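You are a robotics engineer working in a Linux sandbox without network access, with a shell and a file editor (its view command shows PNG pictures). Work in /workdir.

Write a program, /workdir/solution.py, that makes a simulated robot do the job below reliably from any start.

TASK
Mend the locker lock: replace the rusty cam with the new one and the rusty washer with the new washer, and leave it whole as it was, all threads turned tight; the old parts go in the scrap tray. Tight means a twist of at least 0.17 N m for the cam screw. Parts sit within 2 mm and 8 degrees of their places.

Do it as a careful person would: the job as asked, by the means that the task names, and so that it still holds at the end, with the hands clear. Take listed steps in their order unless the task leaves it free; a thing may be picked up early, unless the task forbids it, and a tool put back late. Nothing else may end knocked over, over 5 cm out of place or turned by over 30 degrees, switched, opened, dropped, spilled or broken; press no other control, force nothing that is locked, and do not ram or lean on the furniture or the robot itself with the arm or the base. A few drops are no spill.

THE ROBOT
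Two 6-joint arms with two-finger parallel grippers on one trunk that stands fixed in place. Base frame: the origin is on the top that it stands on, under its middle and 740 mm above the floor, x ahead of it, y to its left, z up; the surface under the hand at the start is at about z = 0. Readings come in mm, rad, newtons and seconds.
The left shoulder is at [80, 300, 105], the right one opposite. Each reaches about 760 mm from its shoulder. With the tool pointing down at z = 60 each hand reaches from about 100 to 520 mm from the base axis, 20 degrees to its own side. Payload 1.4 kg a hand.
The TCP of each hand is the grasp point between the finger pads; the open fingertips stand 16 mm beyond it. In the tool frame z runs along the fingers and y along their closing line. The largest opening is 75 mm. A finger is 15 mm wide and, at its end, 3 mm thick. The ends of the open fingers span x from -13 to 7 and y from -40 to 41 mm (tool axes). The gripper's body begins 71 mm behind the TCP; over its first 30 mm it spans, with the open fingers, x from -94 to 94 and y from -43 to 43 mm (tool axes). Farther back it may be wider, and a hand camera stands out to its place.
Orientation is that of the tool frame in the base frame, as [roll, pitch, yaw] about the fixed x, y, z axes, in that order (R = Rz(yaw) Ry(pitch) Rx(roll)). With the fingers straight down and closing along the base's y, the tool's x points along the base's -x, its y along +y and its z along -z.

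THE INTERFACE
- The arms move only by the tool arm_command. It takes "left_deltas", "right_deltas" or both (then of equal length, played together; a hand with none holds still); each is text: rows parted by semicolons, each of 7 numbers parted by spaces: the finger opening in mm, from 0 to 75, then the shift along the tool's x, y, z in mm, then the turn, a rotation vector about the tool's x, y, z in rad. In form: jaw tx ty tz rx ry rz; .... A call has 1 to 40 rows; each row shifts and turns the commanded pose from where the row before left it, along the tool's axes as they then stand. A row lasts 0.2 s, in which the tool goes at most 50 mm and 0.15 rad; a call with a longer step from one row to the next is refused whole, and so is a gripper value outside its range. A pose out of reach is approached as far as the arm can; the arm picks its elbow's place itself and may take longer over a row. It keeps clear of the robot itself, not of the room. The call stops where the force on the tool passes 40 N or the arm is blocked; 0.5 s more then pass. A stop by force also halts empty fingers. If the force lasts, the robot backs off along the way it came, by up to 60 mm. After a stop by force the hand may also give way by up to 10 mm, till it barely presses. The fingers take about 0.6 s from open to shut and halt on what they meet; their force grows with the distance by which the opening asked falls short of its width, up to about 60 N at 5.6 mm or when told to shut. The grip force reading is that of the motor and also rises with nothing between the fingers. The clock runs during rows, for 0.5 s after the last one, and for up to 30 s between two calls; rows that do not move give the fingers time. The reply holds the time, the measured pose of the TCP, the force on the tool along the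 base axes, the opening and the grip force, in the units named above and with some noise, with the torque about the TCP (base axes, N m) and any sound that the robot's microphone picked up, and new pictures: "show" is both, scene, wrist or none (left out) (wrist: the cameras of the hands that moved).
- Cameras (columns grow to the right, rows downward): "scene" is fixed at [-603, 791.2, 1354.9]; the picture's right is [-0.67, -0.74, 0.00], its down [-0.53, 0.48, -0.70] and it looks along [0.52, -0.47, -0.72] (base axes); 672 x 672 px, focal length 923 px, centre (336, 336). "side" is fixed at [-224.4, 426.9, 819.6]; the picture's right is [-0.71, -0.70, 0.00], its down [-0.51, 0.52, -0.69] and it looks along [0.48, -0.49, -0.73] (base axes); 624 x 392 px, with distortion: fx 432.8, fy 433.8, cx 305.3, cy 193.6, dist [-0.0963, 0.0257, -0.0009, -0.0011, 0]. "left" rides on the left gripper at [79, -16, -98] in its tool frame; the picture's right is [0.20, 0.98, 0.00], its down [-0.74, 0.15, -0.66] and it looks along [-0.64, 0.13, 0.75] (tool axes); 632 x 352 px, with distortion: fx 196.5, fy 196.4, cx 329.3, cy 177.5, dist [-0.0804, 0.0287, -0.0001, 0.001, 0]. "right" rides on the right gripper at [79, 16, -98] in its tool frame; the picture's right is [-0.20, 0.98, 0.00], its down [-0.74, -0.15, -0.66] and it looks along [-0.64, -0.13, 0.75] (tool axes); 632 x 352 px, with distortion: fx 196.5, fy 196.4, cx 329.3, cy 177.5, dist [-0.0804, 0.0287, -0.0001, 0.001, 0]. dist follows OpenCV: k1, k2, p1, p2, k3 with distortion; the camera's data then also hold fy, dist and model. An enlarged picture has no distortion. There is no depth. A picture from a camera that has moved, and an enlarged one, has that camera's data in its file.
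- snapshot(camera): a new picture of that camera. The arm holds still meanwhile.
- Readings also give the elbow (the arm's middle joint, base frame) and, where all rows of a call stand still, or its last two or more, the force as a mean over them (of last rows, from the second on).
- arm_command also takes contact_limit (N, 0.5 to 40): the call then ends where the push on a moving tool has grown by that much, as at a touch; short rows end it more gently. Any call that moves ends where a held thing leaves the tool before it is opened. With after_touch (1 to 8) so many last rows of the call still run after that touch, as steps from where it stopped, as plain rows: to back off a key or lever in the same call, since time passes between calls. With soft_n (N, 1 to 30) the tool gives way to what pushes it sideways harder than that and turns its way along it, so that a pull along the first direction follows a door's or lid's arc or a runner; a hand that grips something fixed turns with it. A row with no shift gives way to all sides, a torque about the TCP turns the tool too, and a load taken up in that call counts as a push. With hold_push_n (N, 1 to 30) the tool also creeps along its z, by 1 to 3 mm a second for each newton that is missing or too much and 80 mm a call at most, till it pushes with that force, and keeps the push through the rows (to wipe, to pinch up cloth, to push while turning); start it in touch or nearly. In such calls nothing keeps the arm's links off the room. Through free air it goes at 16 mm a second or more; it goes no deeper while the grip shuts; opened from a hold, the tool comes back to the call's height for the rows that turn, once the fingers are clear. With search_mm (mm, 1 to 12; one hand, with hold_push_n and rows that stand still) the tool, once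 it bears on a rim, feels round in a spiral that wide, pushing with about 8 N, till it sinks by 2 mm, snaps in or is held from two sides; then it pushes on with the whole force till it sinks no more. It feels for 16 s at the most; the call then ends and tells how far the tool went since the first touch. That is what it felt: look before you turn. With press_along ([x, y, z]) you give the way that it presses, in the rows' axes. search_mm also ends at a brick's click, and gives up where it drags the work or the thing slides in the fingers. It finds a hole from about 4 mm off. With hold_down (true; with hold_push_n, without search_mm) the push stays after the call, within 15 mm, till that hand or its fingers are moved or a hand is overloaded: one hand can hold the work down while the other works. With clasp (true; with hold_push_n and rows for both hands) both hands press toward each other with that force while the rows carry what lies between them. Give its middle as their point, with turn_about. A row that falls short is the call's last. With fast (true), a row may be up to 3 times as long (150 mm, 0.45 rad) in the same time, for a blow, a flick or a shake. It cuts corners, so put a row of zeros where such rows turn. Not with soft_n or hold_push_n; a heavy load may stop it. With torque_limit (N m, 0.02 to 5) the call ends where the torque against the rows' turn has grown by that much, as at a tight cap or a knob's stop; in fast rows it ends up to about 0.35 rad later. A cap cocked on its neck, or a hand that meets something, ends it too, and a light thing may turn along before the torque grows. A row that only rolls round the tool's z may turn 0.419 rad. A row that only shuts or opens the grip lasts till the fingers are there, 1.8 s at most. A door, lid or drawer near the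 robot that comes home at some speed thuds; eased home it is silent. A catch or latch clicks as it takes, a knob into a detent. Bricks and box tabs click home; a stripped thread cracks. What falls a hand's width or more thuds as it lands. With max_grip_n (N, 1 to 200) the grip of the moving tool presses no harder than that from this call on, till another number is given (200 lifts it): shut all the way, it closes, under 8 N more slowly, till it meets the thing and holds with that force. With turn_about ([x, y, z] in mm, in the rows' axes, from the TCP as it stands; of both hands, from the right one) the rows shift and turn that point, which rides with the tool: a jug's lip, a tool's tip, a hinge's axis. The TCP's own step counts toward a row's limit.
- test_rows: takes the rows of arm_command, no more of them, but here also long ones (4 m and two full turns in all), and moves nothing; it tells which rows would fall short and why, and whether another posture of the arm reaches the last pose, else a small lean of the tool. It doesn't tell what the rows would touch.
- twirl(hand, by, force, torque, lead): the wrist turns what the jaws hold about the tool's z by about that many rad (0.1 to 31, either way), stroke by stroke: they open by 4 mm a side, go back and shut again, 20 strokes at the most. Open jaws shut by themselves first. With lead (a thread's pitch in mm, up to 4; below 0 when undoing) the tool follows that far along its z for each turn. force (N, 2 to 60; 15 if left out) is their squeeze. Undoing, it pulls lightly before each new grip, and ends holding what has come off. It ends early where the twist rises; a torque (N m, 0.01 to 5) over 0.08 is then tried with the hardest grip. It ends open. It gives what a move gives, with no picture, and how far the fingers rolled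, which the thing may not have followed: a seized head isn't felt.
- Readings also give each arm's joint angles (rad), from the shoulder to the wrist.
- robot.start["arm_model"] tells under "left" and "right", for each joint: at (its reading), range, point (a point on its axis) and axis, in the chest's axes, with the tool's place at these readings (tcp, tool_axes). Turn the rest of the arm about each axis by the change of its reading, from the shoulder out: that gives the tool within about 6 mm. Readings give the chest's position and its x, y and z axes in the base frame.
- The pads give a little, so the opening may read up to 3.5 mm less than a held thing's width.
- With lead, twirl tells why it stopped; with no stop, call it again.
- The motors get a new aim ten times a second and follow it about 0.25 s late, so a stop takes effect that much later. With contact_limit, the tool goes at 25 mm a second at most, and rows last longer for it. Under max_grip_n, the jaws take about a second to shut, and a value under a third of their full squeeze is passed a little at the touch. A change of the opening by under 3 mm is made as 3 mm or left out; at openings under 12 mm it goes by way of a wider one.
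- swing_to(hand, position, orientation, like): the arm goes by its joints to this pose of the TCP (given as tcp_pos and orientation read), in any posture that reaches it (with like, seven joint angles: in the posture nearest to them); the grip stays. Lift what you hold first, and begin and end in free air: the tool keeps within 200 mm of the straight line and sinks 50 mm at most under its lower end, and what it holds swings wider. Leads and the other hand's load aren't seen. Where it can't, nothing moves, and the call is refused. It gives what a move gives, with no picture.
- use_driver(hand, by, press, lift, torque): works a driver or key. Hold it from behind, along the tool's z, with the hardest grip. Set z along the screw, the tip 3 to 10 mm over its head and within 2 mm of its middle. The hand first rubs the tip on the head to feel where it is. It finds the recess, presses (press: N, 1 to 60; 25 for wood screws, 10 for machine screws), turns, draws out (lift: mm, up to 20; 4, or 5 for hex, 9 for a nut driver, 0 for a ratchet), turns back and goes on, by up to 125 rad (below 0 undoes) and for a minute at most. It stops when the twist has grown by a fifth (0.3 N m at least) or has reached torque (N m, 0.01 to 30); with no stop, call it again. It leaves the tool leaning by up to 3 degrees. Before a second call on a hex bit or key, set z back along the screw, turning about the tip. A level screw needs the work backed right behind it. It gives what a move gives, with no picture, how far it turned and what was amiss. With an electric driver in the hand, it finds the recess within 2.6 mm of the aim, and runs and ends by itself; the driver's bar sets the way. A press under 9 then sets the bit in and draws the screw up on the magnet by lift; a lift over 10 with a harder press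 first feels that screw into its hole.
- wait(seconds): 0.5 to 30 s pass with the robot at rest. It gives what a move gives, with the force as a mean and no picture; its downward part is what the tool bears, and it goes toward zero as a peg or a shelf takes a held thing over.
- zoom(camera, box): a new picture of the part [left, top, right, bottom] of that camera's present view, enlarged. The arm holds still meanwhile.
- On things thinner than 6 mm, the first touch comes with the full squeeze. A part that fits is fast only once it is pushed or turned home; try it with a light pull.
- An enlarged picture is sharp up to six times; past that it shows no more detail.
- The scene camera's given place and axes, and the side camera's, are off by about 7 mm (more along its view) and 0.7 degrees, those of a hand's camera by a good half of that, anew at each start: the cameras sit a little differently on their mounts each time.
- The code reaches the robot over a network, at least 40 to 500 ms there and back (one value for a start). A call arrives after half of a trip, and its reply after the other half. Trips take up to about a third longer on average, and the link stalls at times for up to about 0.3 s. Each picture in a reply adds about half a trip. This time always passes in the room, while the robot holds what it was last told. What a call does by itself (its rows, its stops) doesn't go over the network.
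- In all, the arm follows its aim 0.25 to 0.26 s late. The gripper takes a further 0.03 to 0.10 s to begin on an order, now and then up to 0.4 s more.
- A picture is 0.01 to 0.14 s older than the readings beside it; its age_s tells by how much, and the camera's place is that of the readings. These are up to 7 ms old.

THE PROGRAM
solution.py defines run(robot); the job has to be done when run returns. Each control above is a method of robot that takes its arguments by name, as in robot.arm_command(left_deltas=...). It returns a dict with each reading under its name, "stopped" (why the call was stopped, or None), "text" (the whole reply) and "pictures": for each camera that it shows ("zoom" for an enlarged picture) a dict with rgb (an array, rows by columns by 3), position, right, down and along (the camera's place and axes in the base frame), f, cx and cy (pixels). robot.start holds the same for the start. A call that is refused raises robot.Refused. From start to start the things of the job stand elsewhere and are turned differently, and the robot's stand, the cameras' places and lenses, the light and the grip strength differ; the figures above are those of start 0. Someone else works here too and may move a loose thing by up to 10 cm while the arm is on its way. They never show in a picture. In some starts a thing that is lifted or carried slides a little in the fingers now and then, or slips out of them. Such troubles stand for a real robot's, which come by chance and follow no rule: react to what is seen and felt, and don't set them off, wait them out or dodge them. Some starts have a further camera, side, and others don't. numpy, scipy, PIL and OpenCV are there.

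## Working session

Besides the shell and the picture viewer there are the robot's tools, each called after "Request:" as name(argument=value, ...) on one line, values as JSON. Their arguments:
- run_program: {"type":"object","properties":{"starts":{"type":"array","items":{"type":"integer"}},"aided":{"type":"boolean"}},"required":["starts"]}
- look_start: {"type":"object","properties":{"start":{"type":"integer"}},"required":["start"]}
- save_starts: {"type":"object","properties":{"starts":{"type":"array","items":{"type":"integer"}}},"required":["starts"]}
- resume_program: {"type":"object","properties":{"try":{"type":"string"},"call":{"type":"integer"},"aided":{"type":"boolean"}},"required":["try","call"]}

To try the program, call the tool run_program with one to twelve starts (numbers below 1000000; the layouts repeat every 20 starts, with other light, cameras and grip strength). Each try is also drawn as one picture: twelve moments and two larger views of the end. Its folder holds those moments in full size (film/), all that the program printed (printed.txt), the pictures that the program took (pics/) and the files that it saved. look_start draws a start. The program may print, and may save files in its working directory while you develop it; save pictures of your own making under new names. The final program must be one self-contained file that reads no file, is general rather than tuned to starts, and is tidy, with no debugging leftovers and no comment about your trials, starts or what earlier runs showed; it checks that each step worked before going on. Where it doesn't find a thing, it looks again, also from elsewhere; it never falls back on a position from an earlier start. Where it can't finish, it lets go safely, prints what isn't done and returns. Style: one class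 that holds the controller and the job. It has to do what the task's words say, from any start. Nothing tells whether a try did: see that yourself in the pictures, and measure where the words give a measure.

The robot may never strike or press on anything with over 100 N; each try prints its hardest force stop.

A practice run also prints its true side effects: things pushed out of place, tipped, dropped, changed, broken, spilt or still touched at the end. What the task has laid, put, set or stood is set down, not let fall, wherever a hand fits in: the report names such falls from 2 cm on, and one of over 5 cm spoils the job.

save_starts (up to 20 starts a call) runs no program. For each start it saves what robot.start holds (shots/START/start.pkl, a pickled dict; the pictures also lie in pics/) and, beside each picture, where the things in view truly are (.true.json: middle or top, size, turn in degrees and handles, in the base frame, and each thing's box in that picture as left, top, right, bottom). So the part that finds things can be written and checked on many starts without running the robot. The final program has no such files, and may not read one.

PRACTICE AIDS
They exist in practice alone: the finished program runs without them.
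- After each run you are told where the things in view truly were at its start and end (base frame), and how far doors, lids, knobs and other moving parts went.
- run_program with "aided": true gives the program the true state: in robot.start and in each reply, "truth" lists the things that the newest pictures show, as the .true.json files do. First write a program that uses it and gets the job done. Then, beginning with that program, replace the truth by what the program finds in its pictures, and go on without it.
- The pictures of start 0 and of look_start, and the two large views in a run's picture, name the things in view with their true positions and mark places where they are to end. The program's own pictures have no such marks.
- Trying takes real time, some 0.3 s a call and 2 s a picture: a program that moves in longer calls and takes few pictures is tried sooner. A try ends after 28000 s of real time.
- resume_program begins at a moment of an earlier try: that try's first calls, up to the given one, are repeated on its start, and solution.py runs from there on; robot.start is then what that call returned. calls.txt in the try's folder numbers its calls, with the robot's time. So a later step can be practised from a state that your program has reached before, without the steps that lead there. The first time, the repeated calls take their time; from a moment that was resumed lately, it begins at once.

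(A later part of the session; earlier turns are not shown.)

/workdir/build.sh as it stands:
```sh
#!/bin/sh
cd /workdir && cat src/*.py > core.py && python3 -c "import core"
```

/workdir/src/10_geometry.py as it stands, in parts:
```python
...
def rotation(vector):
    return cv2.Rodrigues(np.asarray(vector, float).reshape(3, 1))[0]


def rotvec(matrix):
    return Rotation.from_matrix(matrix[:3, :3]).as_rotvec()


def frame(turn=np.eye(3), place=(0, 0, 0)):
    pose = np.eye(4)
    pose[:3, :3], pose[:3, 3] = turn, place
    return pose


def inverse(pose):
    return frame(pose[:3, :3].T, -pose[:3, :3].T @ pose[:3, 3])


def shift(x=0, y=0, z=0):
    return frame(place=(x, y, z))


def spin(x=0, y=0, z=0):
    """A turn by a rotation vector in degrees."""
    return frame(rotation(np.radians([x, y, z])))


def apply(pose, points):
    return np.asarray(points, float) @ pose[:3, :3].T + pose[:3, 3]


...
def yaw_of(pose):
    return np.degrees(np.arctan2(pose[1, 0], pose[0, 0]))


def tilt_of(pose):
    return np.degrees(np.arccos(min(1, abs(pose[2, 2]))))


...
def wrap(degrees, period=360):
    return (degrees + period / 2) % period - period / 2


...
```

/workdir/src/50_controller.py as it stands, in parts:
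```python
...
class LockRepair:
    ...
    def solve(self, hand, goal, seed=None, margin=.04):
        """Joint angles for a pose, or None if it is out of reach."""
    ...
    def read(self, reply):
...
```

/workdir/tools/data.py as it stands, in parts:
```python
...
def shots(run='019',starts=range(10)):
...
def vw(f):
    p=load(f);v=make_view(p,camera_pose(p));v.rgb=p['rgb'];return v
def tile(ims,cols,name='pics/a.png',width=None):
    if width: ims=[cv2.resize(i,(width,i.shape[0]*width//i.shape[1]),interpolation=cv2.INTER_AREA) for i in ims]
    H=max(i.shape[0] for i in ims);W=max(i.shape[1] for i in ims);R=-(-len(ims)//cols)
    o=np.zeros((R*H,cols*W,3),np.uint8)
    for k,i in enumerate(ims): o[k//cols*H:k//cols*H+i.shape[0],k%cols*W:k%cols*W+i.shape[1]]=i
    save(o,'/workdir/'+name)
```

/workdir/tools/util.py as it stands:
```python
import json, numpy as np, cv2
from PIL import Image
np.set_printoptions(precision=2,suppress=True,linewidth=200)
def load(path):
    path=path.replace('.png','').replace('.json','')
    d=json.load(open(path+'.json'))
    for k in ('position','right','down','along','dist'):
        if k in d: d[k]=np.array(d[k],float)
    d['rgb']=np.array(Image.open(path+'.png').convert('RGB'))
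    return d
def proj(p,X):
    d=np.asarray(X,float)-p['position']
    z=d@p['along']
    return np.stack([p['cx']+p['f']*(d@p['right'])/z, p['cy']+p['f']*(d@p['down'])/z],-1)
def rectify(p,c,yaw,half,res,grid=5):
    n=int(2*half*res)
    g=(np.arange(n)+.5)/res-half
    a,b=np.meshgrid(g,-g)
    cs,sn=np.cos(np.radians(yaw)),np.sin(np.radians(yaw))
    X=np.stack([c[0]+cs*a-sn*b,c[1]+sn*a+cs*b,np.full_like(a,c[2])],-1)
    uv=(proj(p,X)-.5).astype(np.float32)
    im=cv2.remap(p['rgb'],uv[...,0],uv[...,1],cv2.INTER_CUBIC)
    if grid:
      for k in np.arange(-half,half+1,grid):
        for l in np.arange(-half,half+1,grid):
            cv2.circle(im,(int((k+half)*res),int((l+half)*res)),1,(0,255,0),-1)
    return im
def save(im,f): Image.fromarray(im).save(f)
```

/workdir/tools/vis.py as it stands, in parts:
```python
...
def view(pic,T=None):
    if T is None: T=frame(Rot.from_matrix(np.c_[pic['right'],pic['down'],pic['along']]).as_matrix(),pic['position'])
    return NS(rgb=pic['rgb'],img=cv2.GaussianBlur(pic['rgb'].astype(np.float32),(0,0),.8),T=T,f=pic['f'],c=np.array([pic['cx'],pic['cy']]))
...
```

View /workdir/pics/a.png

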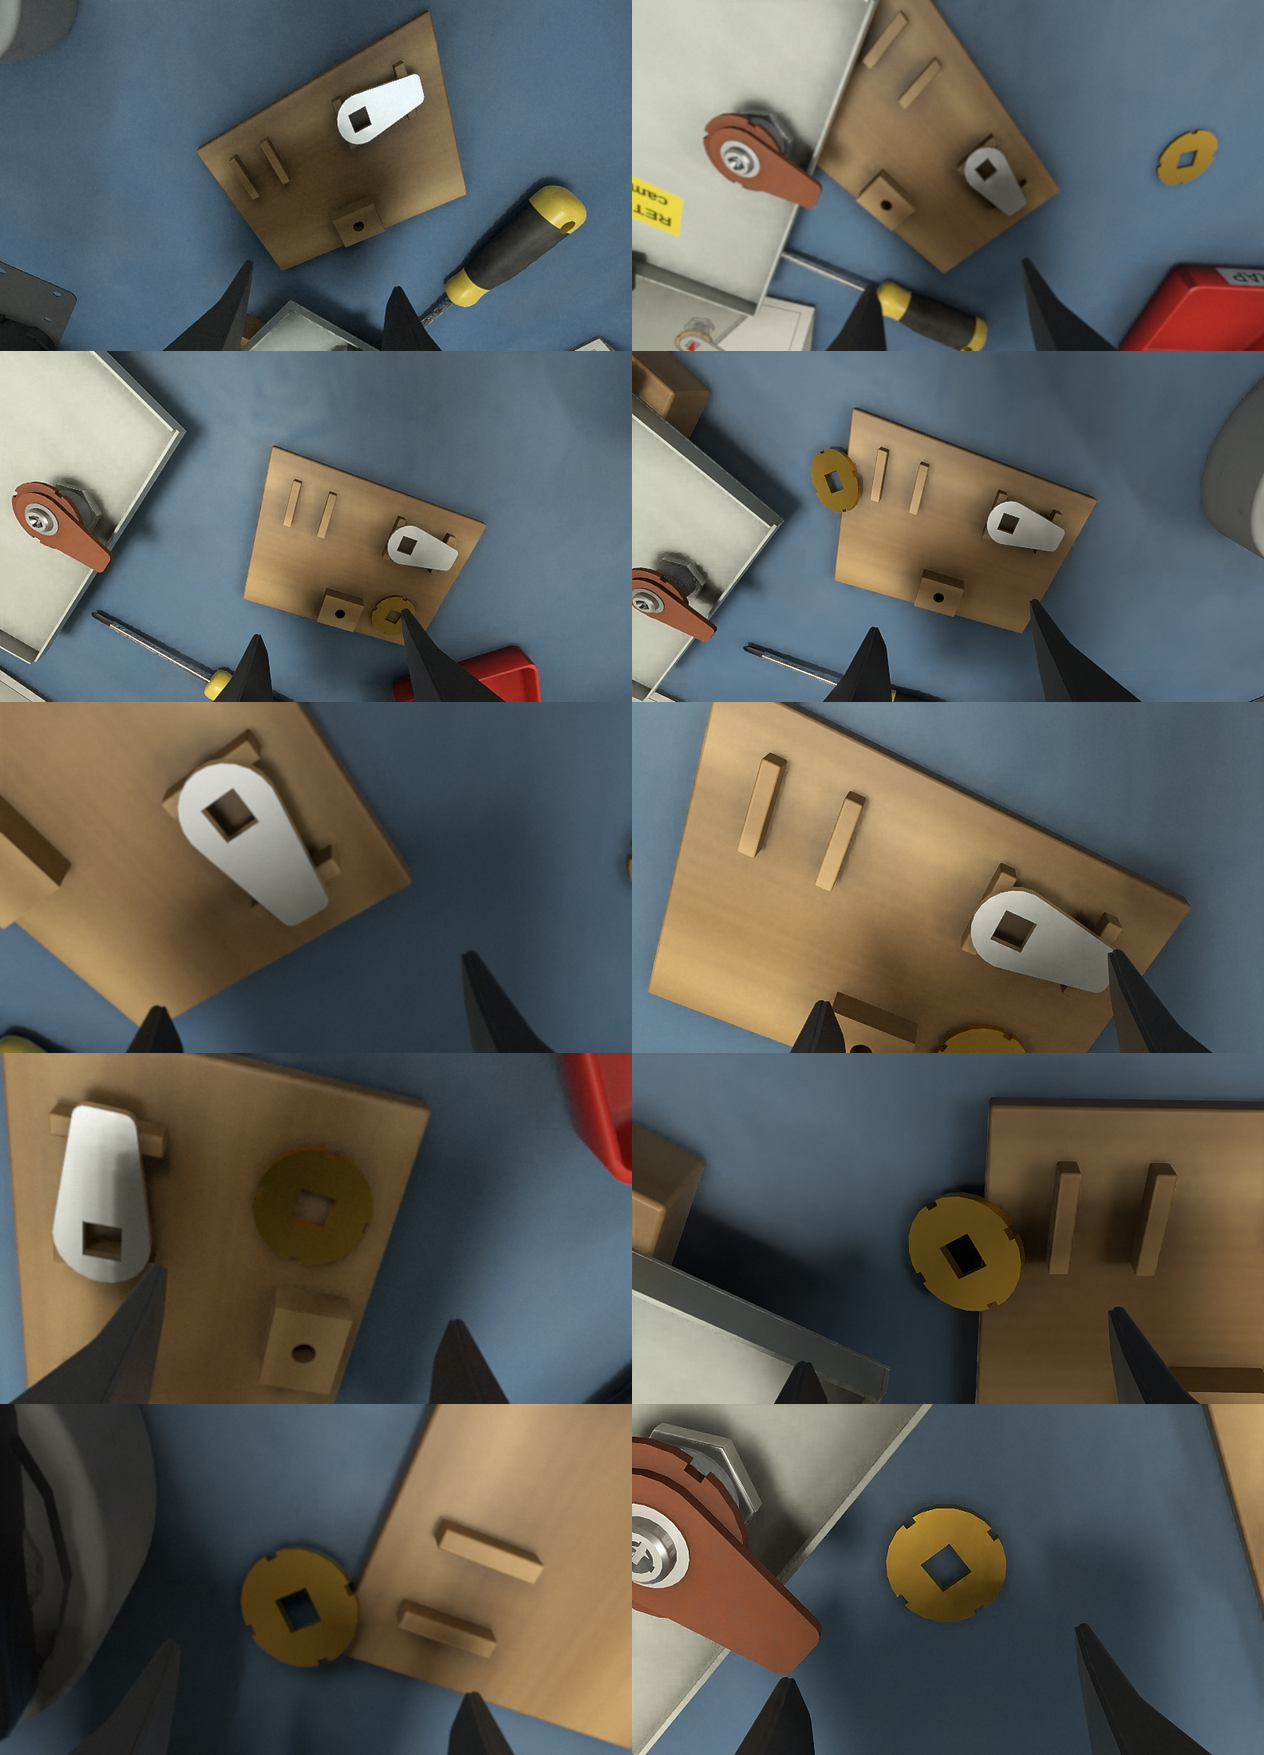

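```bash
cd /workdir/src && cat > 20_shapes.py <<'E'
# --------------------------------------------------------------------------------------- shapes


def arc(radius, first=0, last=360, centre=(0, 0)):
    angles = np.radians(np.linspace(first, last, max(4, int(abs(last - first) / 7.5)) + 1))
    return np.c_[np.cos(angles), np.sin(angles)] * radius + centre


def rectangle(length, width, centre=(0, 0)):
    return np.array([[-1, -1], [1, -1], [1, 1], [-1, 1], [-1, -1]]) * (length / 2, width / 2) + centre


def prism(outline, *heights):
    return np.vstack([np.c_[outline, np.full(len(outline), z)] for z in heights])


def edges(corners, step=.8, underside=False):
    """Samples along a line of points: place, direction, and whether only a facing wall shows it."""
    rows, corners = [], np.asarray(corners, float)
    for a, b in zip(corners[:-1], corners[1:]):
        length = np.linalg.norm(b - a)
        count = max(1, round(length / step))
        if length > 1e-6:
            rows += [[*(a + (b - a) * (k + .5) / count), *(b - a) / length, underside]
                     for k in range(count)]
    return np.array(rows)


def plate(outlines, top, bottom, step=.8):
    return np.vstack([edges(prism(outline, z), step, z == bottom)
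                      for z in (top, bottom) for outline in outlines])


def washer_outline():
    quarter = np.vstack([[[14.5, -1.5], [14.5, 1.5]], arc(15.96, 5.4, 84.6)])
    return np.vstack([quarter @ spin(z=90 * k)[:2, :2].T for k in range(4)] + [quarter[:1]])


def cam_outline():
    return np.vstack([arc(12, 80, 280), arc(3, -80, 0, (30, -4)), arc(3, 0, 80, (30, 4)),
                      arc(12, 80, 280)[:1]])


def finger_edges(opening):
    """The edges of the fingertips that a hand's camera sees, in the tool frame."""
    rows = []
    for side in (1, -1):
        inner = opening / 2 + .1
        for a, b, step in (((4.5, 0, 16), (-3, 0, 16), .7), ((-5.6, 0, 14.5), (-18.5, 0, 0), 1.5),
                           ((6.7, 1.2, 15.3), (6.7, 2.1, 15.3), .15), ((7, 3.18, 13), (7.1, 5.73, -2), 1)):
            rows.append(edges((np.array([a, b]) + (0, inner, 0)) * (1, side, 1), step))
    return np.vstack(rows)


def finger_solids(opening):
    """Convex pieces of the two fingers, in the tool frame."""
    sections = [(16, -4.5, 3), (-10, -28, 7.5), (-58, -70, 28)]
    return [np.array([(x, side * (opening / 2 + y), z) for z, front, thick in pair
                      for x in (front, 7.2) for y in (0, thick)])
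            for side in (1, -1) for pair in (sections[:2], sections[1:])]


HOLE = rectangle(9.6, 9.6)[::-1]
WASHER_OUTLINE, CAM_OUTLINE = washer_outline(), cam_outline()
WASHER = Record(edges=plate([WASHER_OUTLINE, HOLE], 0, -3), outline=WASHER_OUTLINE, size=32,
                period=90, face=arc(10)[::4])
CAM = Record(edges=plate([CAM_OUTLINE, HOLE], 0, -3), outline=CAM_OUTLINE, size=40, period=360,
             face=np.vstack([arc(9.5)[::6], rectangle(12, 7, (21, 0))]))
STACK = Record(edges=np.vstack([plate([CAM_OUTLINE], 0, -3), plate([WASHER_OUTLINE], -3, -6)]),
               size=42, period=360, face=np.vstack([arc(11)[::6], rectangle(12, 7, (21, 0))]))
TRAY = Record(edges=edges(prism(rectangle(130, 110), 0), 4), size=150, period=180,
              face=np.vstack([rectangle(100, 80), rectangle(50, 40)]))
BOARD = Record(edges=plate([rectangle(140, 100)], 0, -8, 4), size=150, period=180,
               face=np.vstack([rectangle(120, 80), rectangle(60, 30)]))


E
cat > 30_vision.py <<'E'
# --------------------------------------------------------------------------------------- vision


def camera_pose(picture):
    axes = np.c_[picture["right"], picture["down"], picture["along"]]
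    return frame(Rotation.from_matrix(axes).as_matrix(), picture["position"])


def make_view(picture, pose):
    """A picture with its camera. Its screens are pixel tests for what stands in front."""
    image = cv2.GaussianBlur(picture["rgb"].astype(np.float32), (0, 0), .8)
    return Record(image=image, pose=pose, focal=picture["f"], screens=[],
                  centre=np.array([picture["cx"], picture["cy"]]))


def project(view, points):
    local = apply(inverse(view.pose), points)
    return view.centre + view.focal * local[..., :2] / np.maximum(local[..., 2:], 1)


def in_picture(view, pixels, border=3):
    return ((pixels > border) & (pixels < np.array(view.image.shape[1::-1]) - border)).all(-1)


def sample(image, pixels):
    grid = np.clip(pixels - .5, -9, 9999).astype(np.float32).reshape(len(pixels), -1, 2)
    values = cv2.remap(image, grid, None, cv2.INTER_LINEAR, borderMode=cv2.BORDER_REPLICATE)
    return values.reshape(pixels.shape[:-1] + image.shape[2:])


def silhouette(view, points, grow=2.5):
    """A test for whether pixels lie within the convex outline of these points."""
    hull = cv2.convexHull(project(view, points).astype(np.float32))[:, 0]
    sides = np.roll(hull, -1, 0) - hull
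    normals = sides[:, ::-1] * (1, -1) / (np.linalg.norm(sides, axis=1)[:, None] + 1e-9)
    return lambda pixels: (pixels @ normals.T - (hull * normals).sum(1) < grow).all(-1)


def plate_screen(view, pose, outline):
    """A test for whether pixels are covered by a plate with a square hole."""
    body = silhouette(view, apply(pose, prism(outline, 0, -3)))
    top, bottom = (silhouette(view, apply(pose, prism(HOLE, z)), -2.5) for z in (0, -3))
    return lambda pixels: body(pixels) & ~(top(pixels) & bottom(pixels))


def shown_edges(view, shape, pose):
    """The edges of a shape that the camera can see."""
    rows = shape.edges
    sight = apply(inverse(pose), view.pose[:3, 3]) - rows[:, :3]
    sight /= np.linalg.norm(sight, axis=1)[:, None]
    shown = (rows[:, 6] == 0) | (rows[:, 4] * sight[:, 0] - rows[:, 3] * sight[:, 1] > .12)
    pixels = project(view, apply(pose, rows[:, :3]))
    for screen in view.screens:
        shown &= ~screen(pixels)
    for solid in getattr(shape, "solids", ()):
        below = rows[:, 2] < solid[:, 2].min() + .01
        shown &= ~(below & silhouette(view, apply(pose, solid), -.5)(pixels))
    return rows[shown & in_picture(view, pixels)]


def find_edges(view, points, directions, reach):
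    """For each edge point: its normal in the picture, the way to the picture's edge, and a weight."""
    pixels = project(view, points)
    along = project(view, points + directions * .1) - pixels
    along /= np.linalg.norm(along, axis=1)[:, None] + 1e-9
    normals = along[:, ::-1] * (1, -1)
    steps = np.arange(-int(2 * reach) - 4, int(2 * reach) + 5) / 2
    grid = (pixels[:, None, None] + steps[:, None, None] * normals[:, None, None]
            + np.array([-1.5, 0, 1.5])[:, None] * along[:, None, None])
    profile = sample(view.image, grid).mean(2)
    slope = np.linalg.norm(profile[:, 4:] - profile[:, :-4], axis=2)
    slope *= 5 / np.sqrt(profile.mean((1, 2)) + 10)[:, None]
    steps, middle = steps[3:-3], slope[:, 1:-1]
    peaks = (middle >= slope[:, :-2]) & (middle >= slope[:, 2:])
    best = (peaks * middle / (middle + 6) * np.exp(-(steps / reach) ** 2)).argmax(1)
    each = np.arange(len(best))
    a, b, c = (slope[each, best + k] for k in range(3))
    offsets = steps[best] + np.clip((a - c) / np.minimum(a - 2 * b + c, -1e-6), -2, 2) / 4
    return normals, offsets, peaks[each, best] * b ** 2 / (b ** 2 + 9)


def fit(view, shape, pose, slack=(8, 8, 8, 6, 6, 8), reach=1.8):
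    """Pull a shape's edges onto the picture's. The slack (mm, degrees) ties it to the first pose."""
    prior, stiffness = pose, np.diag(1 / np.r_[slack[:3], np.radians(slack[3:])] ** 2)
    scale = view.focal / np.linalg.norm(pose[:3, 3] - view.pose[:3, 3])
    for span in np.geomspace(max(3, reach * scale), 2.5, 9):
        rows = shown_edges(view, shape, pose)
        if len(rows) < 8:
            return Record(pose=pose, score=0., share=0.)
        points = apply(pose, rows[:, :3])
        normals, offsets, weights = find_edges(view, points, rows[:, 3:6] @ pose[:3, :3].T, span)
        local = apply(inverse(view.pose), points)
        pull = np.c_[normals, -(normals * local[:, :2]).sum(1) / local[:, 2]] * view.focal / local[:, 2:]
        pull = pull @ view.pose[:3, :3].T @ pose[:3, :3]
        jacobian = np.c_[pull, np.cross(rows[:, :3], pull)]
        back, step = inverse(pose) @ prior, np.zeros(6)
        for width in np.array([.6, .4, .3, .25]) * span:
            trust = weights / (1 + ((offsets - jacobian @ step) / width) ** 2) ** 2 / max(1, span / 3) ** 2
            step = np.linalg.solve(jacobian.T @ (jacobian * trust[:, None]) + stiffness,
                                   jacobian.T @ (trust * offsets)
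                                   + stiffness @ np.r_[back[:3, 3], rotvec(back)])
        pose = pose @ frame(rotation(step[3:]), step[:3])
    agreement = weights * np.exp(-.5 * (offsets - jacobian @ step) ** 2)
    return Record(pose=pose, score=agreement.mean(), share=len(rows) / len(shape.edges))


def tint(rgb):
    """How much redder than green and how much greener than blue, whatever the brightness."""
    logs = np.log(rgb + 12)
    return logs[..., :2] - logs[..., 1:]


def likeness(rgb, colour):
    """From 0 to 1, how well pixels agree with a colour: its tint and the spread of that."""
    return np.exp(-.5 * (((tint(rgb) - colour[:2]) / colour[2:]) ** 2).sum(-1) ** 2).astype(np.float32)


def candidates(view, shape, colour, around, radius, yaws, heights, count=3):
    """The poses near one pose, in planes parallel to its own, at which a shape's outline shows best."""
    scale = 44 / shape.size
    native = view.focal / np.linalg.norm(around[:3, 3] - view.pose[:3, 3])
    image = cv2.GaussianBlur(view.image, (0, 0), max(.3, .5 * native / scale))
    rows = shape.edges[shape.edges[:, 6] == 0]
    rows = rows[::max(1, len(rows) // 70)]
    pad = int(np.linalg.norm(rows[:, :2], axis=1).max() * scale) + 2
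    free = int(radius * scale)
    axis = np.arange(-free - pad, free + pad + 1) / scale
    grid, found = np.dstack([*np.meshgrid(axis, axis), np.zeros((len(axis),) * 2)]), []
    for height in heights:
        plane = around @ shift(z=height)
        pixels = project(view, apply(plane, grid))
        seen = in_picture(view, pixels, 0)
        for screen in view.screens:
            seen &= ~screen(pixels)
        top = cv2.GaussianBlur(sample(image, pixels), (0, 0), .8)
        dx, dy = (cv2.Sobel(np.log(top + 12), cv2.CV_32F, k, 1 - k) / 8 for k in (1, 0))
        slopes = [np.linalg.norm(dx * np.float32(np.cos(a)) + dy * np.float32(np.sin(a)), axis=2)
                  for a in np.arange(8) * np.pi / 8]
        maps = [np.maximum(slopes[k] - .7 * slopes[k - 4], 0) for k in range(8)]
        maps = [np.where(seen, slope / (slope + .05), np.float32(.2)) for slope in maps]
        maps.append(np.where(seen, likeness(top, colour), np.float32(.4)) if colour else None)

        def gather(points, layers):
            cells = np.round(points * scale).astype(int) + pad
            return sum(maps[k][y:y + 2 * free + 1, x:x + 2 * free + 1]
                       for (x, y), k in zip(cells, layers)) / len(cells)

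        for yaw in yaws:
            turn = spin(z=yaw)[:2, :2].T
            across = (np.arctan2(rows[:, 4], rows[:, 3]) + np.radians(yaw + 90)) * 8 / np.pi
            score = gather(rows[:, :2] @ turn, np.round(across).astype(int) % 8)
            if colour:
                score *= .25 + gather(shape.face @ turn, [8] * len(shape.face))
            y, x = np.unravel_index(score.argmax(), score.shape)
            found.append((score[y, x], plane @ shift((x - free) / scale, (y - free) / scale) @ spin(z=yaw)))
    return sorted(found, key=lambda each: -each[0])[:count]


def colour_match(view, shape, pose, colour):
    pixels = project(view, apply(pose, prism(shape.face, 0)))
    seen = in_picture(view, pixels)
    for screen in view.screens:
        seen &= ~screen(pixels)
    return likeness(sample(view.image, pixels)[seen], colour).mean() if seen.any() else 0


E
cd .. && ./build.sh && cat > /tmp/t.py <<'E'
import sys; sys.path.insert(0,'/workdir/tools')
from data import *
import time
np.set_printoptions(precision=2,suppress=True,linewidth=200)
S=shots()
STACK.solids=[prism(CAM_OUTLINE,0,-3),prism(arc(7.5),0,1.2),prism(arc(5),1,5)]
K={'new washer':(WASHER,0,1.5),'new cam':(CAM,-10.5,1.5),'spares board':(BOARD,0,-2),'red scrap tray':(TRAY,0,15),'rusty cam':(STACK,-10.5,1.5)}
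res={}
ims=[]
for tag,(sh,dx,dz) in K.items():
  for s in S:
    if s.tag!=tag: continue
    v=vw(s.file);v.screens=[silhouette(v,apply(s.pose,q),6) for q in finger_solids(s.width)]
    t=s.truth[tag];P=shift(*t['centre'])@spin(z=t['yaw']+180)@shift(dx,0,dz);t0=time.time()
    C=candidates(v,sh,None,P,35,np.arange(0,90,10) if sh is WASHER else (-8,0,8),(-8,8))
    f=max([fit(v,sh,p,reach=sh.size/18) for _,p in C],key=lambda f:f.score)
    col=sample(v.image,project(v,apply(f.pose,prism(sh.face,0))))
    print(tag[:9],s.start,s.hand[0],f'{C[0][0]:.2f} {f.score:.2f} {f.share:.2f}',(f.pose[:3,3]-P[:3,3]).round(),f'{wrap(yaw_of(f.pose)-yaw_of(P),sh.period):.0f} {tilt_of(f.pose):.0f}',np.median(tint(col),0),np.median(col,0).round(),f'{time.time()-t0:.1f}')
    if tag=='spares board' and s.start in (5,6):
        g=np.dstack([*np.meshgrid((np.arange(750)+.5)/5-75,55-(np.arange(550)+.5)/5),np.zeros((550,750))])
        for z in (8,12):
            im=sample(v.rgb,project(v,apply(f.pose,g+[0,0,z])))
            for x in range(-70,71,10):
                for y in range(-50,51,10): cv2.circle(im,((x+75)*5,(55-y)*5),1,(0,255,0) if x and y else (255,0,0),-1)
            ims.append(im)
tile(ims,2)
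E
python3 /tmp/t.py
```

```text
new washe 0 l 0.77 0.78 0.69 [ 7. 12. -0.] -0 3 [0.21 0.9 ] [69. 54. 15.] 0.2
new washe 0 l 0.76 0.86 0.70 [ 8. 10. -1.] -0 3 [0.22 0.89] [55. 42. 10.] 0.2
new washe 1 r 0.77 0.88 0.65 [ 6. -1.  5.] -1 1 [0.2  0.78] [103.  82.  31.] 0.1
new washe 1 r 0.76 0.90 0.69 [3. 0. 5.] -1 1 [0.2  0.77] [91. 73. 26.] 0.2
new washe 2 l 0.75 0.84 0.68 [-12. -20.   1.] -2 5 [0.24 0.87] [59. 44. 12.] 0.1
new washe 2 l 0.76 0.85 0.69 [-14. -16.   2.] -2 4 [0.23 0.87] [52. 39.  9.] 0.1
new washe 3 l 0.74 0.79 0.68 [10.  1. -2.] 1 3 [0.24 0.9 ] [63. 46. 12.] 0.1
new washe 3 l 0.74 0.82 0.70 [ 9. -1. -2.] 1 2 [0.24 0.89] [64. 48. 12.] 0.1
new washe 4 r 0.76 0.80 0.65 [  1. -13.   2.] -3 2 [0.23 0.84] [205. 160.  62.] 0.1
new washe 4 r 0.74 0.92 0.66 [  4. -11.   2.] -3 2 [0.25 0.84] [155. 118.  43.] 0.1
new washe 5 l 0.62 0.67 0.69 [-7.  2. -5.] -2 3 [0.24 0.91] [60. 45. 10.] 0.1
new washe 5 l 0.64 0.68 0.69 [-5.  3. -5.] -2 3 [0.25 0.9 ] [59. 44. 10.] 0.1
new washe 6 r 0.71 0.89 0.67 [3. 5. 6.] 3 24 [0.24 0.89] [97. 73. 23.] 0.1
new washe 6 r 0.68 0.49 0.69 [1. 4. 7.] 1 15 [0.23 0.9 ] [89. 68. 21.] 0.1
new washe 7 l 0.71 0.79 0.66 [ 0. -5.  5.] 5 18 [0.26 0.88] [86. 63. 19.] 0.1
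new washe 7 l 0.70 0.83 0.69 [-3. -4.  6.] 5 18 [0.26 0.89] [79. 59. 17.] 0.1
new washe 8 r 0.77 0.88 0.69 [-3. -2. -4.] -4 1 [0.24 0.87] [155. 119.  42.] 0.1
new washe 8 r 0.76 0.88 0.70 [-2. -3. -5.] -4 2 [0.25 0.87] [131.  98.  34.] 0.2
new washe 9 l 0.75 0.90 0.70 [ 9. 12.  2.] -1 3 [0.24 0.9 ] [105.  80.  25.] 0.1
new washe 9 l 0.74 0.88 0.70 [10. 10.  3.] -1 3 [0.23 0.9 ] [96. 74. 22.] 0.1
new cam 0 l 0.82 0.87 0.70 [ 8. 12.  0.] -1 2 [-0.03  0.09] [69. 71. 64.] 0.1
new cam 0 l 0.79 0.90 0.70 [10. 11.  1.] -1 3 [-0.03  0.08] [76. 77. 70.] 0.2
new cam 1 l 0.83 0.79 0.69 [ 1. -4.  1.] -5 2 [-0.04  0.03] [71. 75. 73.] 0.2
new cam 1 l 0.79 0.91 0.70 [ 1. -3.  1.] -5 1 [-0.04  0.02] [69. 72. 71.] 0.1
new cam 2 r 0.84 0.82 0.72 [ -4. -22.   6.] -4 3 [-0.    0.04] [184. 184. 177.] 0.1
new cam 2 r 0.84 0.80 0.73 [ -2. -20.   9.] -5 4 [0.   0.04] [162. 162. 155.] 0.1
new cam 3 l 0.84 0.74 0.70 [ 7.  5. -3.] 0 2 [0.01 0.08] [100.  99.  90.] 0.2
new cam 3 l 0.81 0.88 0.71 [ 7.  2. -3.] 0 2 [0.01 0.1 ] [90. 88. 78.] 0.2
new cam 4 r 0.84 0.86 0.66 [  3. -12.  -5.] -1 10 [0.02 0.05] [203. 200. 189.] 0.1
new cam 4 r 0.81 0.84 0.72 [  2. -11.   3.] -3 2 [0.02 0.05] [163. 161. 151.] 0.3
new cam 5 r 0.85 0.82 0.72 [-8. 39. -5.] 3 9 [0.01 0.08] [141. 139. 128.] 0.1
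new cam 5 r 0.70 0.89 0.57 [-11.  32.  -3.] 3 6 [0.01 0.08] [124. 123. 113.] 0.1
new cam 6 r 0.85 0.79 0.72 [0. 7. 8.] 3 2 [0.01 0.05] [159. 158. 149.] 0.1
new cam 6 r 0.84 0.90 0.72 [0. 6. 8.] 3 1 [0.01 0.06] [150. 149. 139.] 0.2
new cam 7 l 0.79 0.80 0.62 [ 2. -2.  3.] 5 7 [0.03 0.11] [61. 59. 51.] 0.1
new cam 7 l 0.78 0.79 0.72 [ 0. -3.  3.] 6 1 [0.02 0.1 ] [64. 62. 54.] 0.1
new cam 8 l 0.80 0.77 0.70 [ 6. 10.  7.] -2 5 [0.06 0.15] [74. 69. 58.] 0.1
new cam 8 l 0.78 0.88 0.72 [4. 9. 9.] -1 1 [0.06 0.14] [68. 63. 53.] 0.2
new cam 9 l 0.83 0.87 0.70 [ 5. 11. -0.] -2 2 [0.02 0.13] [95. 93. 80.] 0.1
new cam 9 l 0.79 0.96 0.70 [ 6. 10. -0.] -2 3 [0.02 0.13] [106. 104.  90.] 0.1
spares bo 0 l 0.77 0.88 0.65 [ 8. 13.  0.] -1 3 [0.16 0.36] [87. 73. 45.] 0.2
spares bo 1 l 0.68 0.86 0.62 [ 1. -4.  1.] -5 1 [0.14 0.29] [97. 91. 69.] 0.1
spares bo 2 r 0.61 0.73 0.45 [ -6. -20.   7.] -5 4 [0.17 0.31] [140. 120.  89.] 0.1
spares bo 3 l 0.77 0.90 0.64 [ 7.  3. -3.] 0 2 [0.2  0.37] [131. 106.  71.] 0.1
spares bo 4 r 0.72 0.91 0.49 [  1. -11.   1.] -3 3 [0.2  0.35] [171. 137. 101.] 0.1
spares bo 5 r 0.71 0.94 0.45 [-3. 35. -4.] 2 5 [0.18 0.36] [145. 130.  95.] 0.1
spares bo 6 r 0.65 0.86 0.61 [1. 6. 7.] 3 1 [0.19 0.35] [145. 123.  96.] 0.1
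spares bo 7 l 0.71 0.93 0.49 [ 1. -2.  2.] 6 1 [0.22 0.38] [102.  80.  51.] 0.1
spares bo 8 l 0.73 0.91 0.47 [ 6. 10.  8.] -1 1 [0.25 0.42] [122.  92.  56.] 0.1
spares bo 9 l 0.76 0.92 0.65 [ 4. 11. -0.] -2 3 [0.2 0.4] [132. 107.  68.] 0.1
red scrap 0 l 0.82 0.79 0.90 [ 3.  7. -9.] 1 2 [0.94 0.08] [108.  42.  39.] 0.1
red scrap 1 l 0.82 0.84 0.93 [-1. -0. -1.] -5 0 [0.9 0. ] [121.  55.  56.] 0.1
red scrap 2 l 0.82 0.90 0.95 [ -3. -13.  -2.] -3 3 [1.08 0.08] [99. 24. 20.] 0.1
red scrap 3 l 0.81 0.81 0.89 [ 3.  7. -3.] 1 2 [0.92 0.09] [136.  61.  55.] 0.1
red scrap 4 l 0.82 0.86 0.94 [  5. -15.  -2.] -3 3 [1.05 0.11] [85. 21. 17.] 0.1
red scrap 5 l 0.83 0.74 0.93 [-7. -2. -9.] -0 0 [1.11 0.15] [102.  26.  21.] 0.1
red scrap 6 l 0.87 0.78 0.99 [-3. 10. -6.] -3 2 [1.15 0.13] [87. 20. 15.] 0.1
red scrap 7 l 0.81 0.84 0.95 [ 3.  3. -1.] 6 2 [0.89 0.09] [136.  52.  46.] 0.1
red scrap 8 l 0.81 0.86 0.92 [-6.  4.  6.] -1 1 [0.99 0.14] [138.  61.  53.] 0.1
red scrap 9 l 0.84 0.84 0.96 [-0.  5. -1.] -2 3 [1.   0.11] [147.  51.  44.] 0.1
rusty cam 0 r 0.62 0.82 0.63 [ -4. -11.   8.] -4 2 [0.43 0.33] [67. 39. 25.] 0.2
rusty cam 1 r 0.60 0.82 0.63 [ 2. -3.  4.] -2 2 [0.41 0.26] [81. 50. 35.] 0.2
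rusty cam 2 r 0.59 0.79 0.62 [ -7. -13.   8.] -5 5 [0.45 0.32] [77. 45. 30.] 0.2
rusty cam 3 r 0.58 0.87 0.64 [11. 13. -1.] 5 2 [0.42 0.31] [61. 36. 23.] 0.2
rusty cam 4 r 0.60 0.78 0.62 [-1. -9.  0.] -3 3 [0.45 0.34] [84. 49. 32.] 0.2
rusty cam 5 r 0.58 0.89 0.61 [ 7. 17. -4.] 2 5 [0.45 0.35] [101.  60.  39.] 0.1
rusty cam 6 r 0.61 0.88 0.63 [2. 3. 6.] 3 0 [0.45 0.35] [76. 44. 28.] 0.1
rusty cam 7 r 0.60 0.67 0.62 [-1. -5.  4.] 0 6 [0.43 0.34] [65. 37. 23.] 0.2
rusty cam 8 r 0.60 0.88 0.62 [-3. -4. -4.] -4 2 [0.47 0.36] [83. 47. 30.] 0.2
rusty cam 9 r 0.61 0.71 0.62 [ -3. -11.   5.] -2 3 [0.47 0.35] [98. 57. 36.] 0.2
```

View /workdir/pics/a.png

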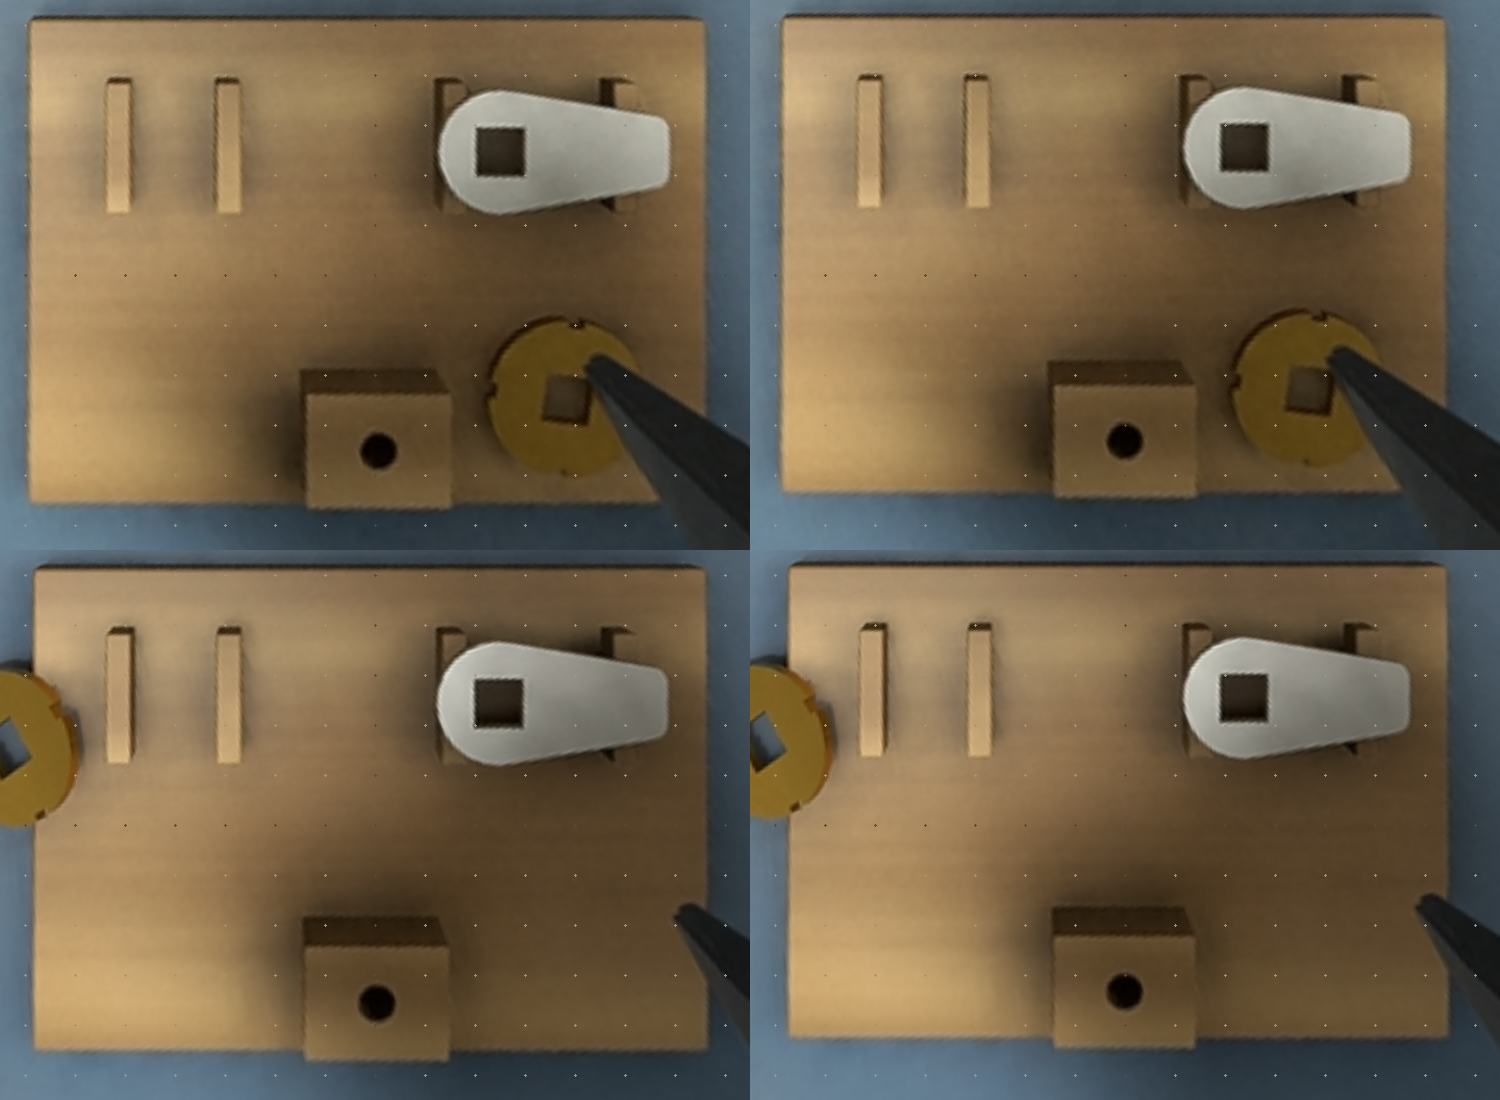

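```bash
cd /workdir/src && python3 - <<'E'
import re
s=open('20_shapes.py').read()
i=s.index('HOLE = rectangle')
s=s[:i]+'''HOLE = rectangle(9.6, 9.6)[::-1]
WASHER_OUTLINE, CAM_OUTLINE = washer_outline(), cam_outline()
BLOCK_AT, RAILS_AT = (0, -33), [(x, 25.5) for x in (-51.5, -29.5, 15.5, 49)]

# A shape has edges, points on its face that show its colour, a size and a period of symmetry.
WASHER = Record(edges=plate([WASHER_OUTLINE, HOLE], 0, -3), outline=WASHER_OUTLINE, size=32,
                period=90, face=arc(10)[::4])
CAM = Record(edges=plate([CAM_OUTLINE, HOLE], 0, -3), outline=CAM_OUTLINE, size=40, period=360,
             face=np.vstack([arc(9.5)[::6], rectangle(12, 7, (21, 0))]))
STACK = Record(edges=np.vstack([plate([CAM_OUTLINE], 0, -3), plate([WASHER_OUTLINE], -3, -6)]),
               solids=[prism(CAM_OUTLINE, 0, -3)], size=42, period=360,
               face=np.vstack([arc(11)[::6], rectangle(12, 7, (21, 0))]))
TRAY = Record(edges=edges(prism(rectangle(130, 110), 0), 4), size=150, period=180,
              face=np.vstack([rectangle(100, 80), rectangle(50, 40)]))
BOARD = Record(edges=np.vstack([plate([rectangle(140, 100)], 0, -8, 4),
                                edges(prism(rectangle(28, 22, BLOCK_AT), 12), 3),
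                                edges(prism(arc(3.5, centre=BLOCK_AT)[::3], 12), 2),
                                *[edges(prism(rectangle(5, 26, at), 8), 4) for at in RAILS_AT[:2]]]),
               size=100, period=360, face=np.vstack([rectangle(120, 80), rectangle(60, 30)]))

# A colour is a tint and its spread.
BRASS, STEEL, RUST = (.24, .88, .14, .3), (.01, .07, .12, .17), (.45, .33, .14, .18)
WOOD, RED = (.19, .36, .14, .18), (1, .1, .35, .25)

# The things to be found: shape, colour, and the heights at which the top face may lie.
THINGS = {
    "lock": (STACK, RUST, (60,)), "tray": (TRAY, RED, (30,)), "board": (BOARD, WOOD, (8,)),
    "new washer": (WASHER, BRASS, (6, 40)), "new cam": (CAM, STEEL, (4, 19, 40)),
    "rusty washer": (WASHER, RUST, (6, 40)), "rusty cam": (CAM, RUST, (6, 40)),
}


'''
open('20_shapes.py','w').write(s)
s=open('30_vision.py').read()
s=s.replace('''    scale = 44 / shape.size
    native = view.focal / np.linalg.norm(around[:3, 3] - view.pose[:3, 3])
''','''    native = view.focal / np.linalg.norm(around[:3, 3] - view.pose[:3, 3])
    scale = min(44 / shape.size, 1.2 * native)
''')
s=s.replace('''            score = gather(rows[:, :2] @ turn, np.round(across).astype(int) % 8)
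''','''            score = gather(rows[:, :2] @ turn + rows[:, 2:3] * parallax, np.round(across).astype(int) % 8)
''').replace('''    pad = int(np.linalg.norm(rows[:, :2], axis=1).max() * scale) + 2
''','''    eye = apply(inverse(around), view.pose[:3, 3])
    parallax = np.clip(-eye[:2] / eye[2], -2, 2)
    pad = int((np.linalg.norm(rows[:, :2], axis=1) + 2 * np.abs(rows[:, 2])).max() * scale) + 2
''')
open('30_vision.py','w').write(s)
E
cd .. && ./build.sh && cat > /tmp/t.py <<'E'
import sys; sys.path.insert(0,'/workdir/tools')
from data import *
import time
np.set_printoptions(precision=2,suppress=True,linewidth=200)
S=shots()
K={'new washer':('new washer',0),'new cam':('new cam',-10.5),'board':('spares board',0),'tray':('red scrap tray',0),'lock':('rusty cam',-10.5)}
t0=time.time()
for name,(tag,dx) in K.items():
  sh,col,hs=THINGS[name];print(name)
  for st in range(10):
    o=[]
    for s in S:
      if s.tag!='survey' or s.start!=st: continue
      v=vw(s.file);v.screens=[silhouette(v,apply(s.pose,q),3) for q in finger_solids(s.width)+[prism(rectangle(90,130,(-38,0)),-58,-75)]]
      t=s.truth[tag];P=shift(*t['centre'])@spin(z=t['yaw']+180)@shift(dx,0,0)
      c=apply(s.pose,[-20,0,0])
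      sc,T=candidates(v,sh,col,shift(c[0],c[1],0),230,np.arange(0,sh.period,12),hs[:2] if name=='new cam' else hs[:1])[0]
      d=np.linalg.norm((T-P)[:2,3]);a=abs(wrap(yaw_of(T)-yaw_of(P),sh.period))
      o.append(f'{sc:.2f}'+('*' if d<50 and a<20 else '~' if d<50 else ' '))
    print('  ',st,' '.join(o))
print(time.time()-t0)
E
python3 /tmp/t.py
```

```text
new washer
   0 0.48  0.85* 0.38  0.52  0.35  0.52 
   1 0.24  0.64* 0.39* 0.23  0.69~ 0.64*
   2 0.25  0.87* 0.45* 0.50  0.76* 0.75*
   3 0.49  0.39* 0.55* 0.21  0.22  0.69~
   4 0.41  0.17  0.76* 0.42  0.81* 0.83*
   5 0.51  0.64* 0.46~ 0.44  0.72* 0.59~
   6 0.59  0.50  0.52  0.62  0.82* 0.87*
   7 0.48  0.86* 0.75~ 0.26  0.40  0.75~
   8 0.65  0.32  0.67  0.47  0.84* 0.87*
   9 0.42  0.85* 0.84* 0.26  0.86* 0.83*
new cam
   0 0.55  1.04* 1.02* 0.75  0.83* 0.86*
   1 0.52  0.99* 1.00* 0.71  0.62  0.68 
   2 0.32  0.67  0.56  1.01* 0.63  0.96*
   3 1.02* 0.87* 1.03* 0.74  0.69  0.72 
   4 0.39~ 0.66  0.61  0.91* 0.75* 0.87*
   5 0.52  0.97* 0.93* 0.73  0.96* 1.02*
   6 0.57  0.60  0.89* 0.73  1.04* 1.06*
   7 0.61  1.04* 1.02* 0.72  0.63  0.92*
   8 0.46  1.06* 1.02* 0.76  0.93* 1.01*
   9 0.63  1.03* 1.04* 0.75  0.66  0.73 
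board
   0 0.20  0.61* 0.56* 0.21  0.84* 0.58*
   1 0.22* 0.54* 0.49* 0.20  0.40~ 0.38~
   2 0.19  0.21  0.22  0.44* 0.44* 0.48*
   3 0.71* 0.48* 0.68* 0.24  0.24  0.21~
   4 0.31  0.36~ 0.38* 0.66* 0.41* 0.58*
   5 0.22  0.67* 0.42~ 0.39* 0.63* 0.56*
   6 0.23  0.41  0.65* 0.26  0.64* 0.67*
   7 0.18  0.75* 0.72* 0.22  0.80* 0.79*
   8 0.17  0.61* 0.74* 0.22  0.64* 0.79*
   9 0.45* 0.55* 0.67* 0.21  0.37  0.33~
tray
   0 1.00* 0.80* 0.63* 0.22  0.24  0.21 
   1 0.79* 0.50~ 0.92* 0.23  0.21  0.28 
   2 0.54* 0.87* 0.95* 0.25  0.21  0.30 
   3 0.99* 0.64~ 0.50~ 0.24  0.26  0.22 
   4 0.33* 0.70* 0.67* 0.25  0.25  0.45~
   5 0.41~ 0.88* 0.90* 0.29  0.27  0.34~
   6 0.39~ 0.93* 0.74* 0.22  0.23  0.38~
   7 1.05* 0.59~ 0.50* 0.24  0.24  0.25 
   8 0.97* 0.58~ 0.88* 0.24  0.24  0.25 
   9 1.01* 0.57* 0.63~ 0.23  0.24  0.24 
lock
   0 0.23  0.39* 0.36* 0.69* 0.27~ 0.54*
   1 0.22  0.23  0.21  0.54* 0.22  0.41*
   2 0.22  0.23  0.24  0.66* 0.44* 0.68*
   3 0.59* 0.45* 0.50* 0.69* 0.40* 0.52*
   4 0.21  0.24  0.20  0.68* 0.49* 0.68*
   5 0.23  0.23  0.24  0.74* 0.60* 0.71*
   6 0.23  0.23  0.22  0.76* 0.59* 0.77*
   7 0.19  0.35~ 0.52* 0.67* 0.25  0.46*
   8 0.21  0.21  0.22  0.74* 0.56~ 0.77*
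   9 0.24  0.40  0.37* 0.69* 0.23  0.49*
100.18472838401794
```

```bash
cd /workdir && cat > /tmp/t2.py <<'E'
import sys; sys.path.insert(0,'/workdir/tools')
from data import *
np.set_printoptions(precision=2,suppress=True,linewidth=200)
S=shots();ims=[]
for s in S:
    if s.tag!='fingers': continue
    v=vw(s.file);sh=Record(edges=finger_edges(s.width),size=35)
    v.pose=inverse(s.pose)@v.pose
    # search on a plane through the fingertips that faces the camera
    tip=np.array([3,0,12.]);A=frame(v.pose[:3,:3]@np.diag([1,-1,-1.]),tip)
    e=sh.edges.copy();e[:,:3]=apply(inverse(A),e[:,:3]);e[:,3:6]=e[:,3:6]@A[:3,:3];sh.edges=e
    C=candidates(v,sh,None,A,14,(0,),(-9,-6,-3,0,3,6,9),3)
    F=[fit(v,sh,p,slack=(9,9,9,.05,.05,.05)) for _,p in C]
    print(s.start,s.hand,s.width,[(round(c[0],2),round(f.score,2),(f.pose@inverse(A))[:3,3].round(1).tolist()) for c,f in zip(C,F)])
E
python3 /tmp/t2.py | sed 's/np.float[0-9]*//g'
```

```text
0 left 59.9 [((0.84), (0.85), [-6.2, 3.3, 1.8]), ((0.81), (0.85), [-6.2, 3.3, 1.8]), ((0.81), (0.85), [-6.2, 3.3, 1.8])]
0 right 59.9 [((0.8), (0.83), [2.6, 1.2, -6.7]), ((0.79), (0.82), [2.6, 1.2, -6.7]), ((0.78), (0.83), [2.6, 1.2, -6.7])]
1 left 59.9 [((0.82), (0.83), [-0.7, -1.1, -0.7]), ((0.78), (0.83), [-0.7, -1.1, -0.7]), ((0.78), (0.83), [-0.7, -1.1, -0.7])]
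1 right 59.9 [((0.83), (0.83), [1.3, -0.9, -2.4]), ((0.79), (0.83), [1.3, -0.9, -2.4]), ((0.78), (0.83), [1.3, -0.9, -2.4])]
2 left 60.0 [((0.77), (0.69), [3.0, -3.9, 1.4]), ((0.76), (0.69), [3.0, -3.9, 1.4]), ((0.75), (0.69), [3.0, -3.9, 1.4])]
2 right 60.0 [((0.83), (0.84), [0.4, -0.2, -5.3]), ((0.82), (0.84), [0.4, -0.2, -5.3]), ((0.79), (0.47), [5.0, 3.0, -12.7])]
3 left 60.1 [((0.81), (0.82), [-7.1, 1.0, 3.2]), ((0.8), (0.82), [-7.1, 1.0, 3.2]), ((0.73), (0.82), [-7.1, 1.0, 3.2])]
3 right 60.1 [((0.8), (0.9), [-9.3, -0.3, 3.8]), ((0.78), (0.9), [-9.3, -0.3, 3.8]), ((0.73), (0.51), [-6.0, 1.7, -1.2])]
4 left 59.9 [((0.79), (0.82), [-4.6, 0.8, 1.6]), ((0.79), (0.82), [-4.6, 0.8, 1.6]), ((0.78), (0.82), [-4.6, 0.8, 1.6])]
4 right 59.9 [((0.85), (0.83), [-0.5, -3.4, 0.3]), ((0.82), (0.83), [-0.5, -3.4, 0.3]), ((0.78), (0.82), [-0.5, -3.4, 0.3])]
5 left 60.0 [((0.81), (0.85), [1.0, -2.8, 5.9]), ((0.78), (0.85), [1.0, -2.8, 5.9]), ((0.77), (0.85), [1.0, -2.8, 5.9])]
5 right 60.0 [((0.8), (0.83), [-6.5, 3.1, 3.1]), ((0.79), (0.83), [-6.5, 3.1, 3.1]), ((0.79), (0.52), [-4.4, 4.3, -0.4])]
6 left 60.0 [((0.76), (0.73), [2.7, 0.0, 4.1]), ((0.75), (0.73), [2.7, 0.0, 4.1]), ((0.74), (0.73), [2.7, 0.0, 4.1])]
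6 right 60.0 [((0.8), (0.86), [-0.5, 1.7, -6.3]), ((0.8), (0.86), [-0.5, 1.7, -6.3]), ((0.77), (0.86), [-0.5, 1.7, -6.3])]
7 left 60.0 [((0.81), (0.85), [-2.9, 1.0, -0.2]), ((0.79), (0.85), [-2.9, 1.0, -0.2]), ((0.77), (0.85), [-2.9, 1.0, -0.2])]
7 right 60.0 [((0.81), (0.84), [5.6, -1.0, -3.0]), ((0.79), (0.84), [5.6, -1.0, -3.0]), ((0.77), (0.84), [5.6, -1.0, -3.0])]
8 left 60.0 [((0.76), (0.84), [3.9, -1.6, -6.1]), ((0.76), (0.84), [3.9, -1.6, -6.1]), ((0.73), (0.84), [3.9, -1.6, -6.1])]
8 right 60.0 [((0.8), (0.83), [0.7, -3.2, 5.5]), ((0.79), (0.82), [0.7, -3.2, 5.5]), ((0.77), (0.43), [5.8, 0.5, -3.5])]
9 left 60.0 [((0.78), (0.82), [-5.0, 3.6, 0.9]), ((0.75), (0.82), [-5.0, 3.6, 0.9]), ((0.71), (0.82), [-5.0, 3.6, 0.9])]
9 right 60.0 [((0.81), (0.87), [3.3, -1.5, -3.1]), ((0.8), (0.87), [3.3, -1.5, -3.1]), ((0.78), (0.47), [7.1, 0.7, -8.1])]
```

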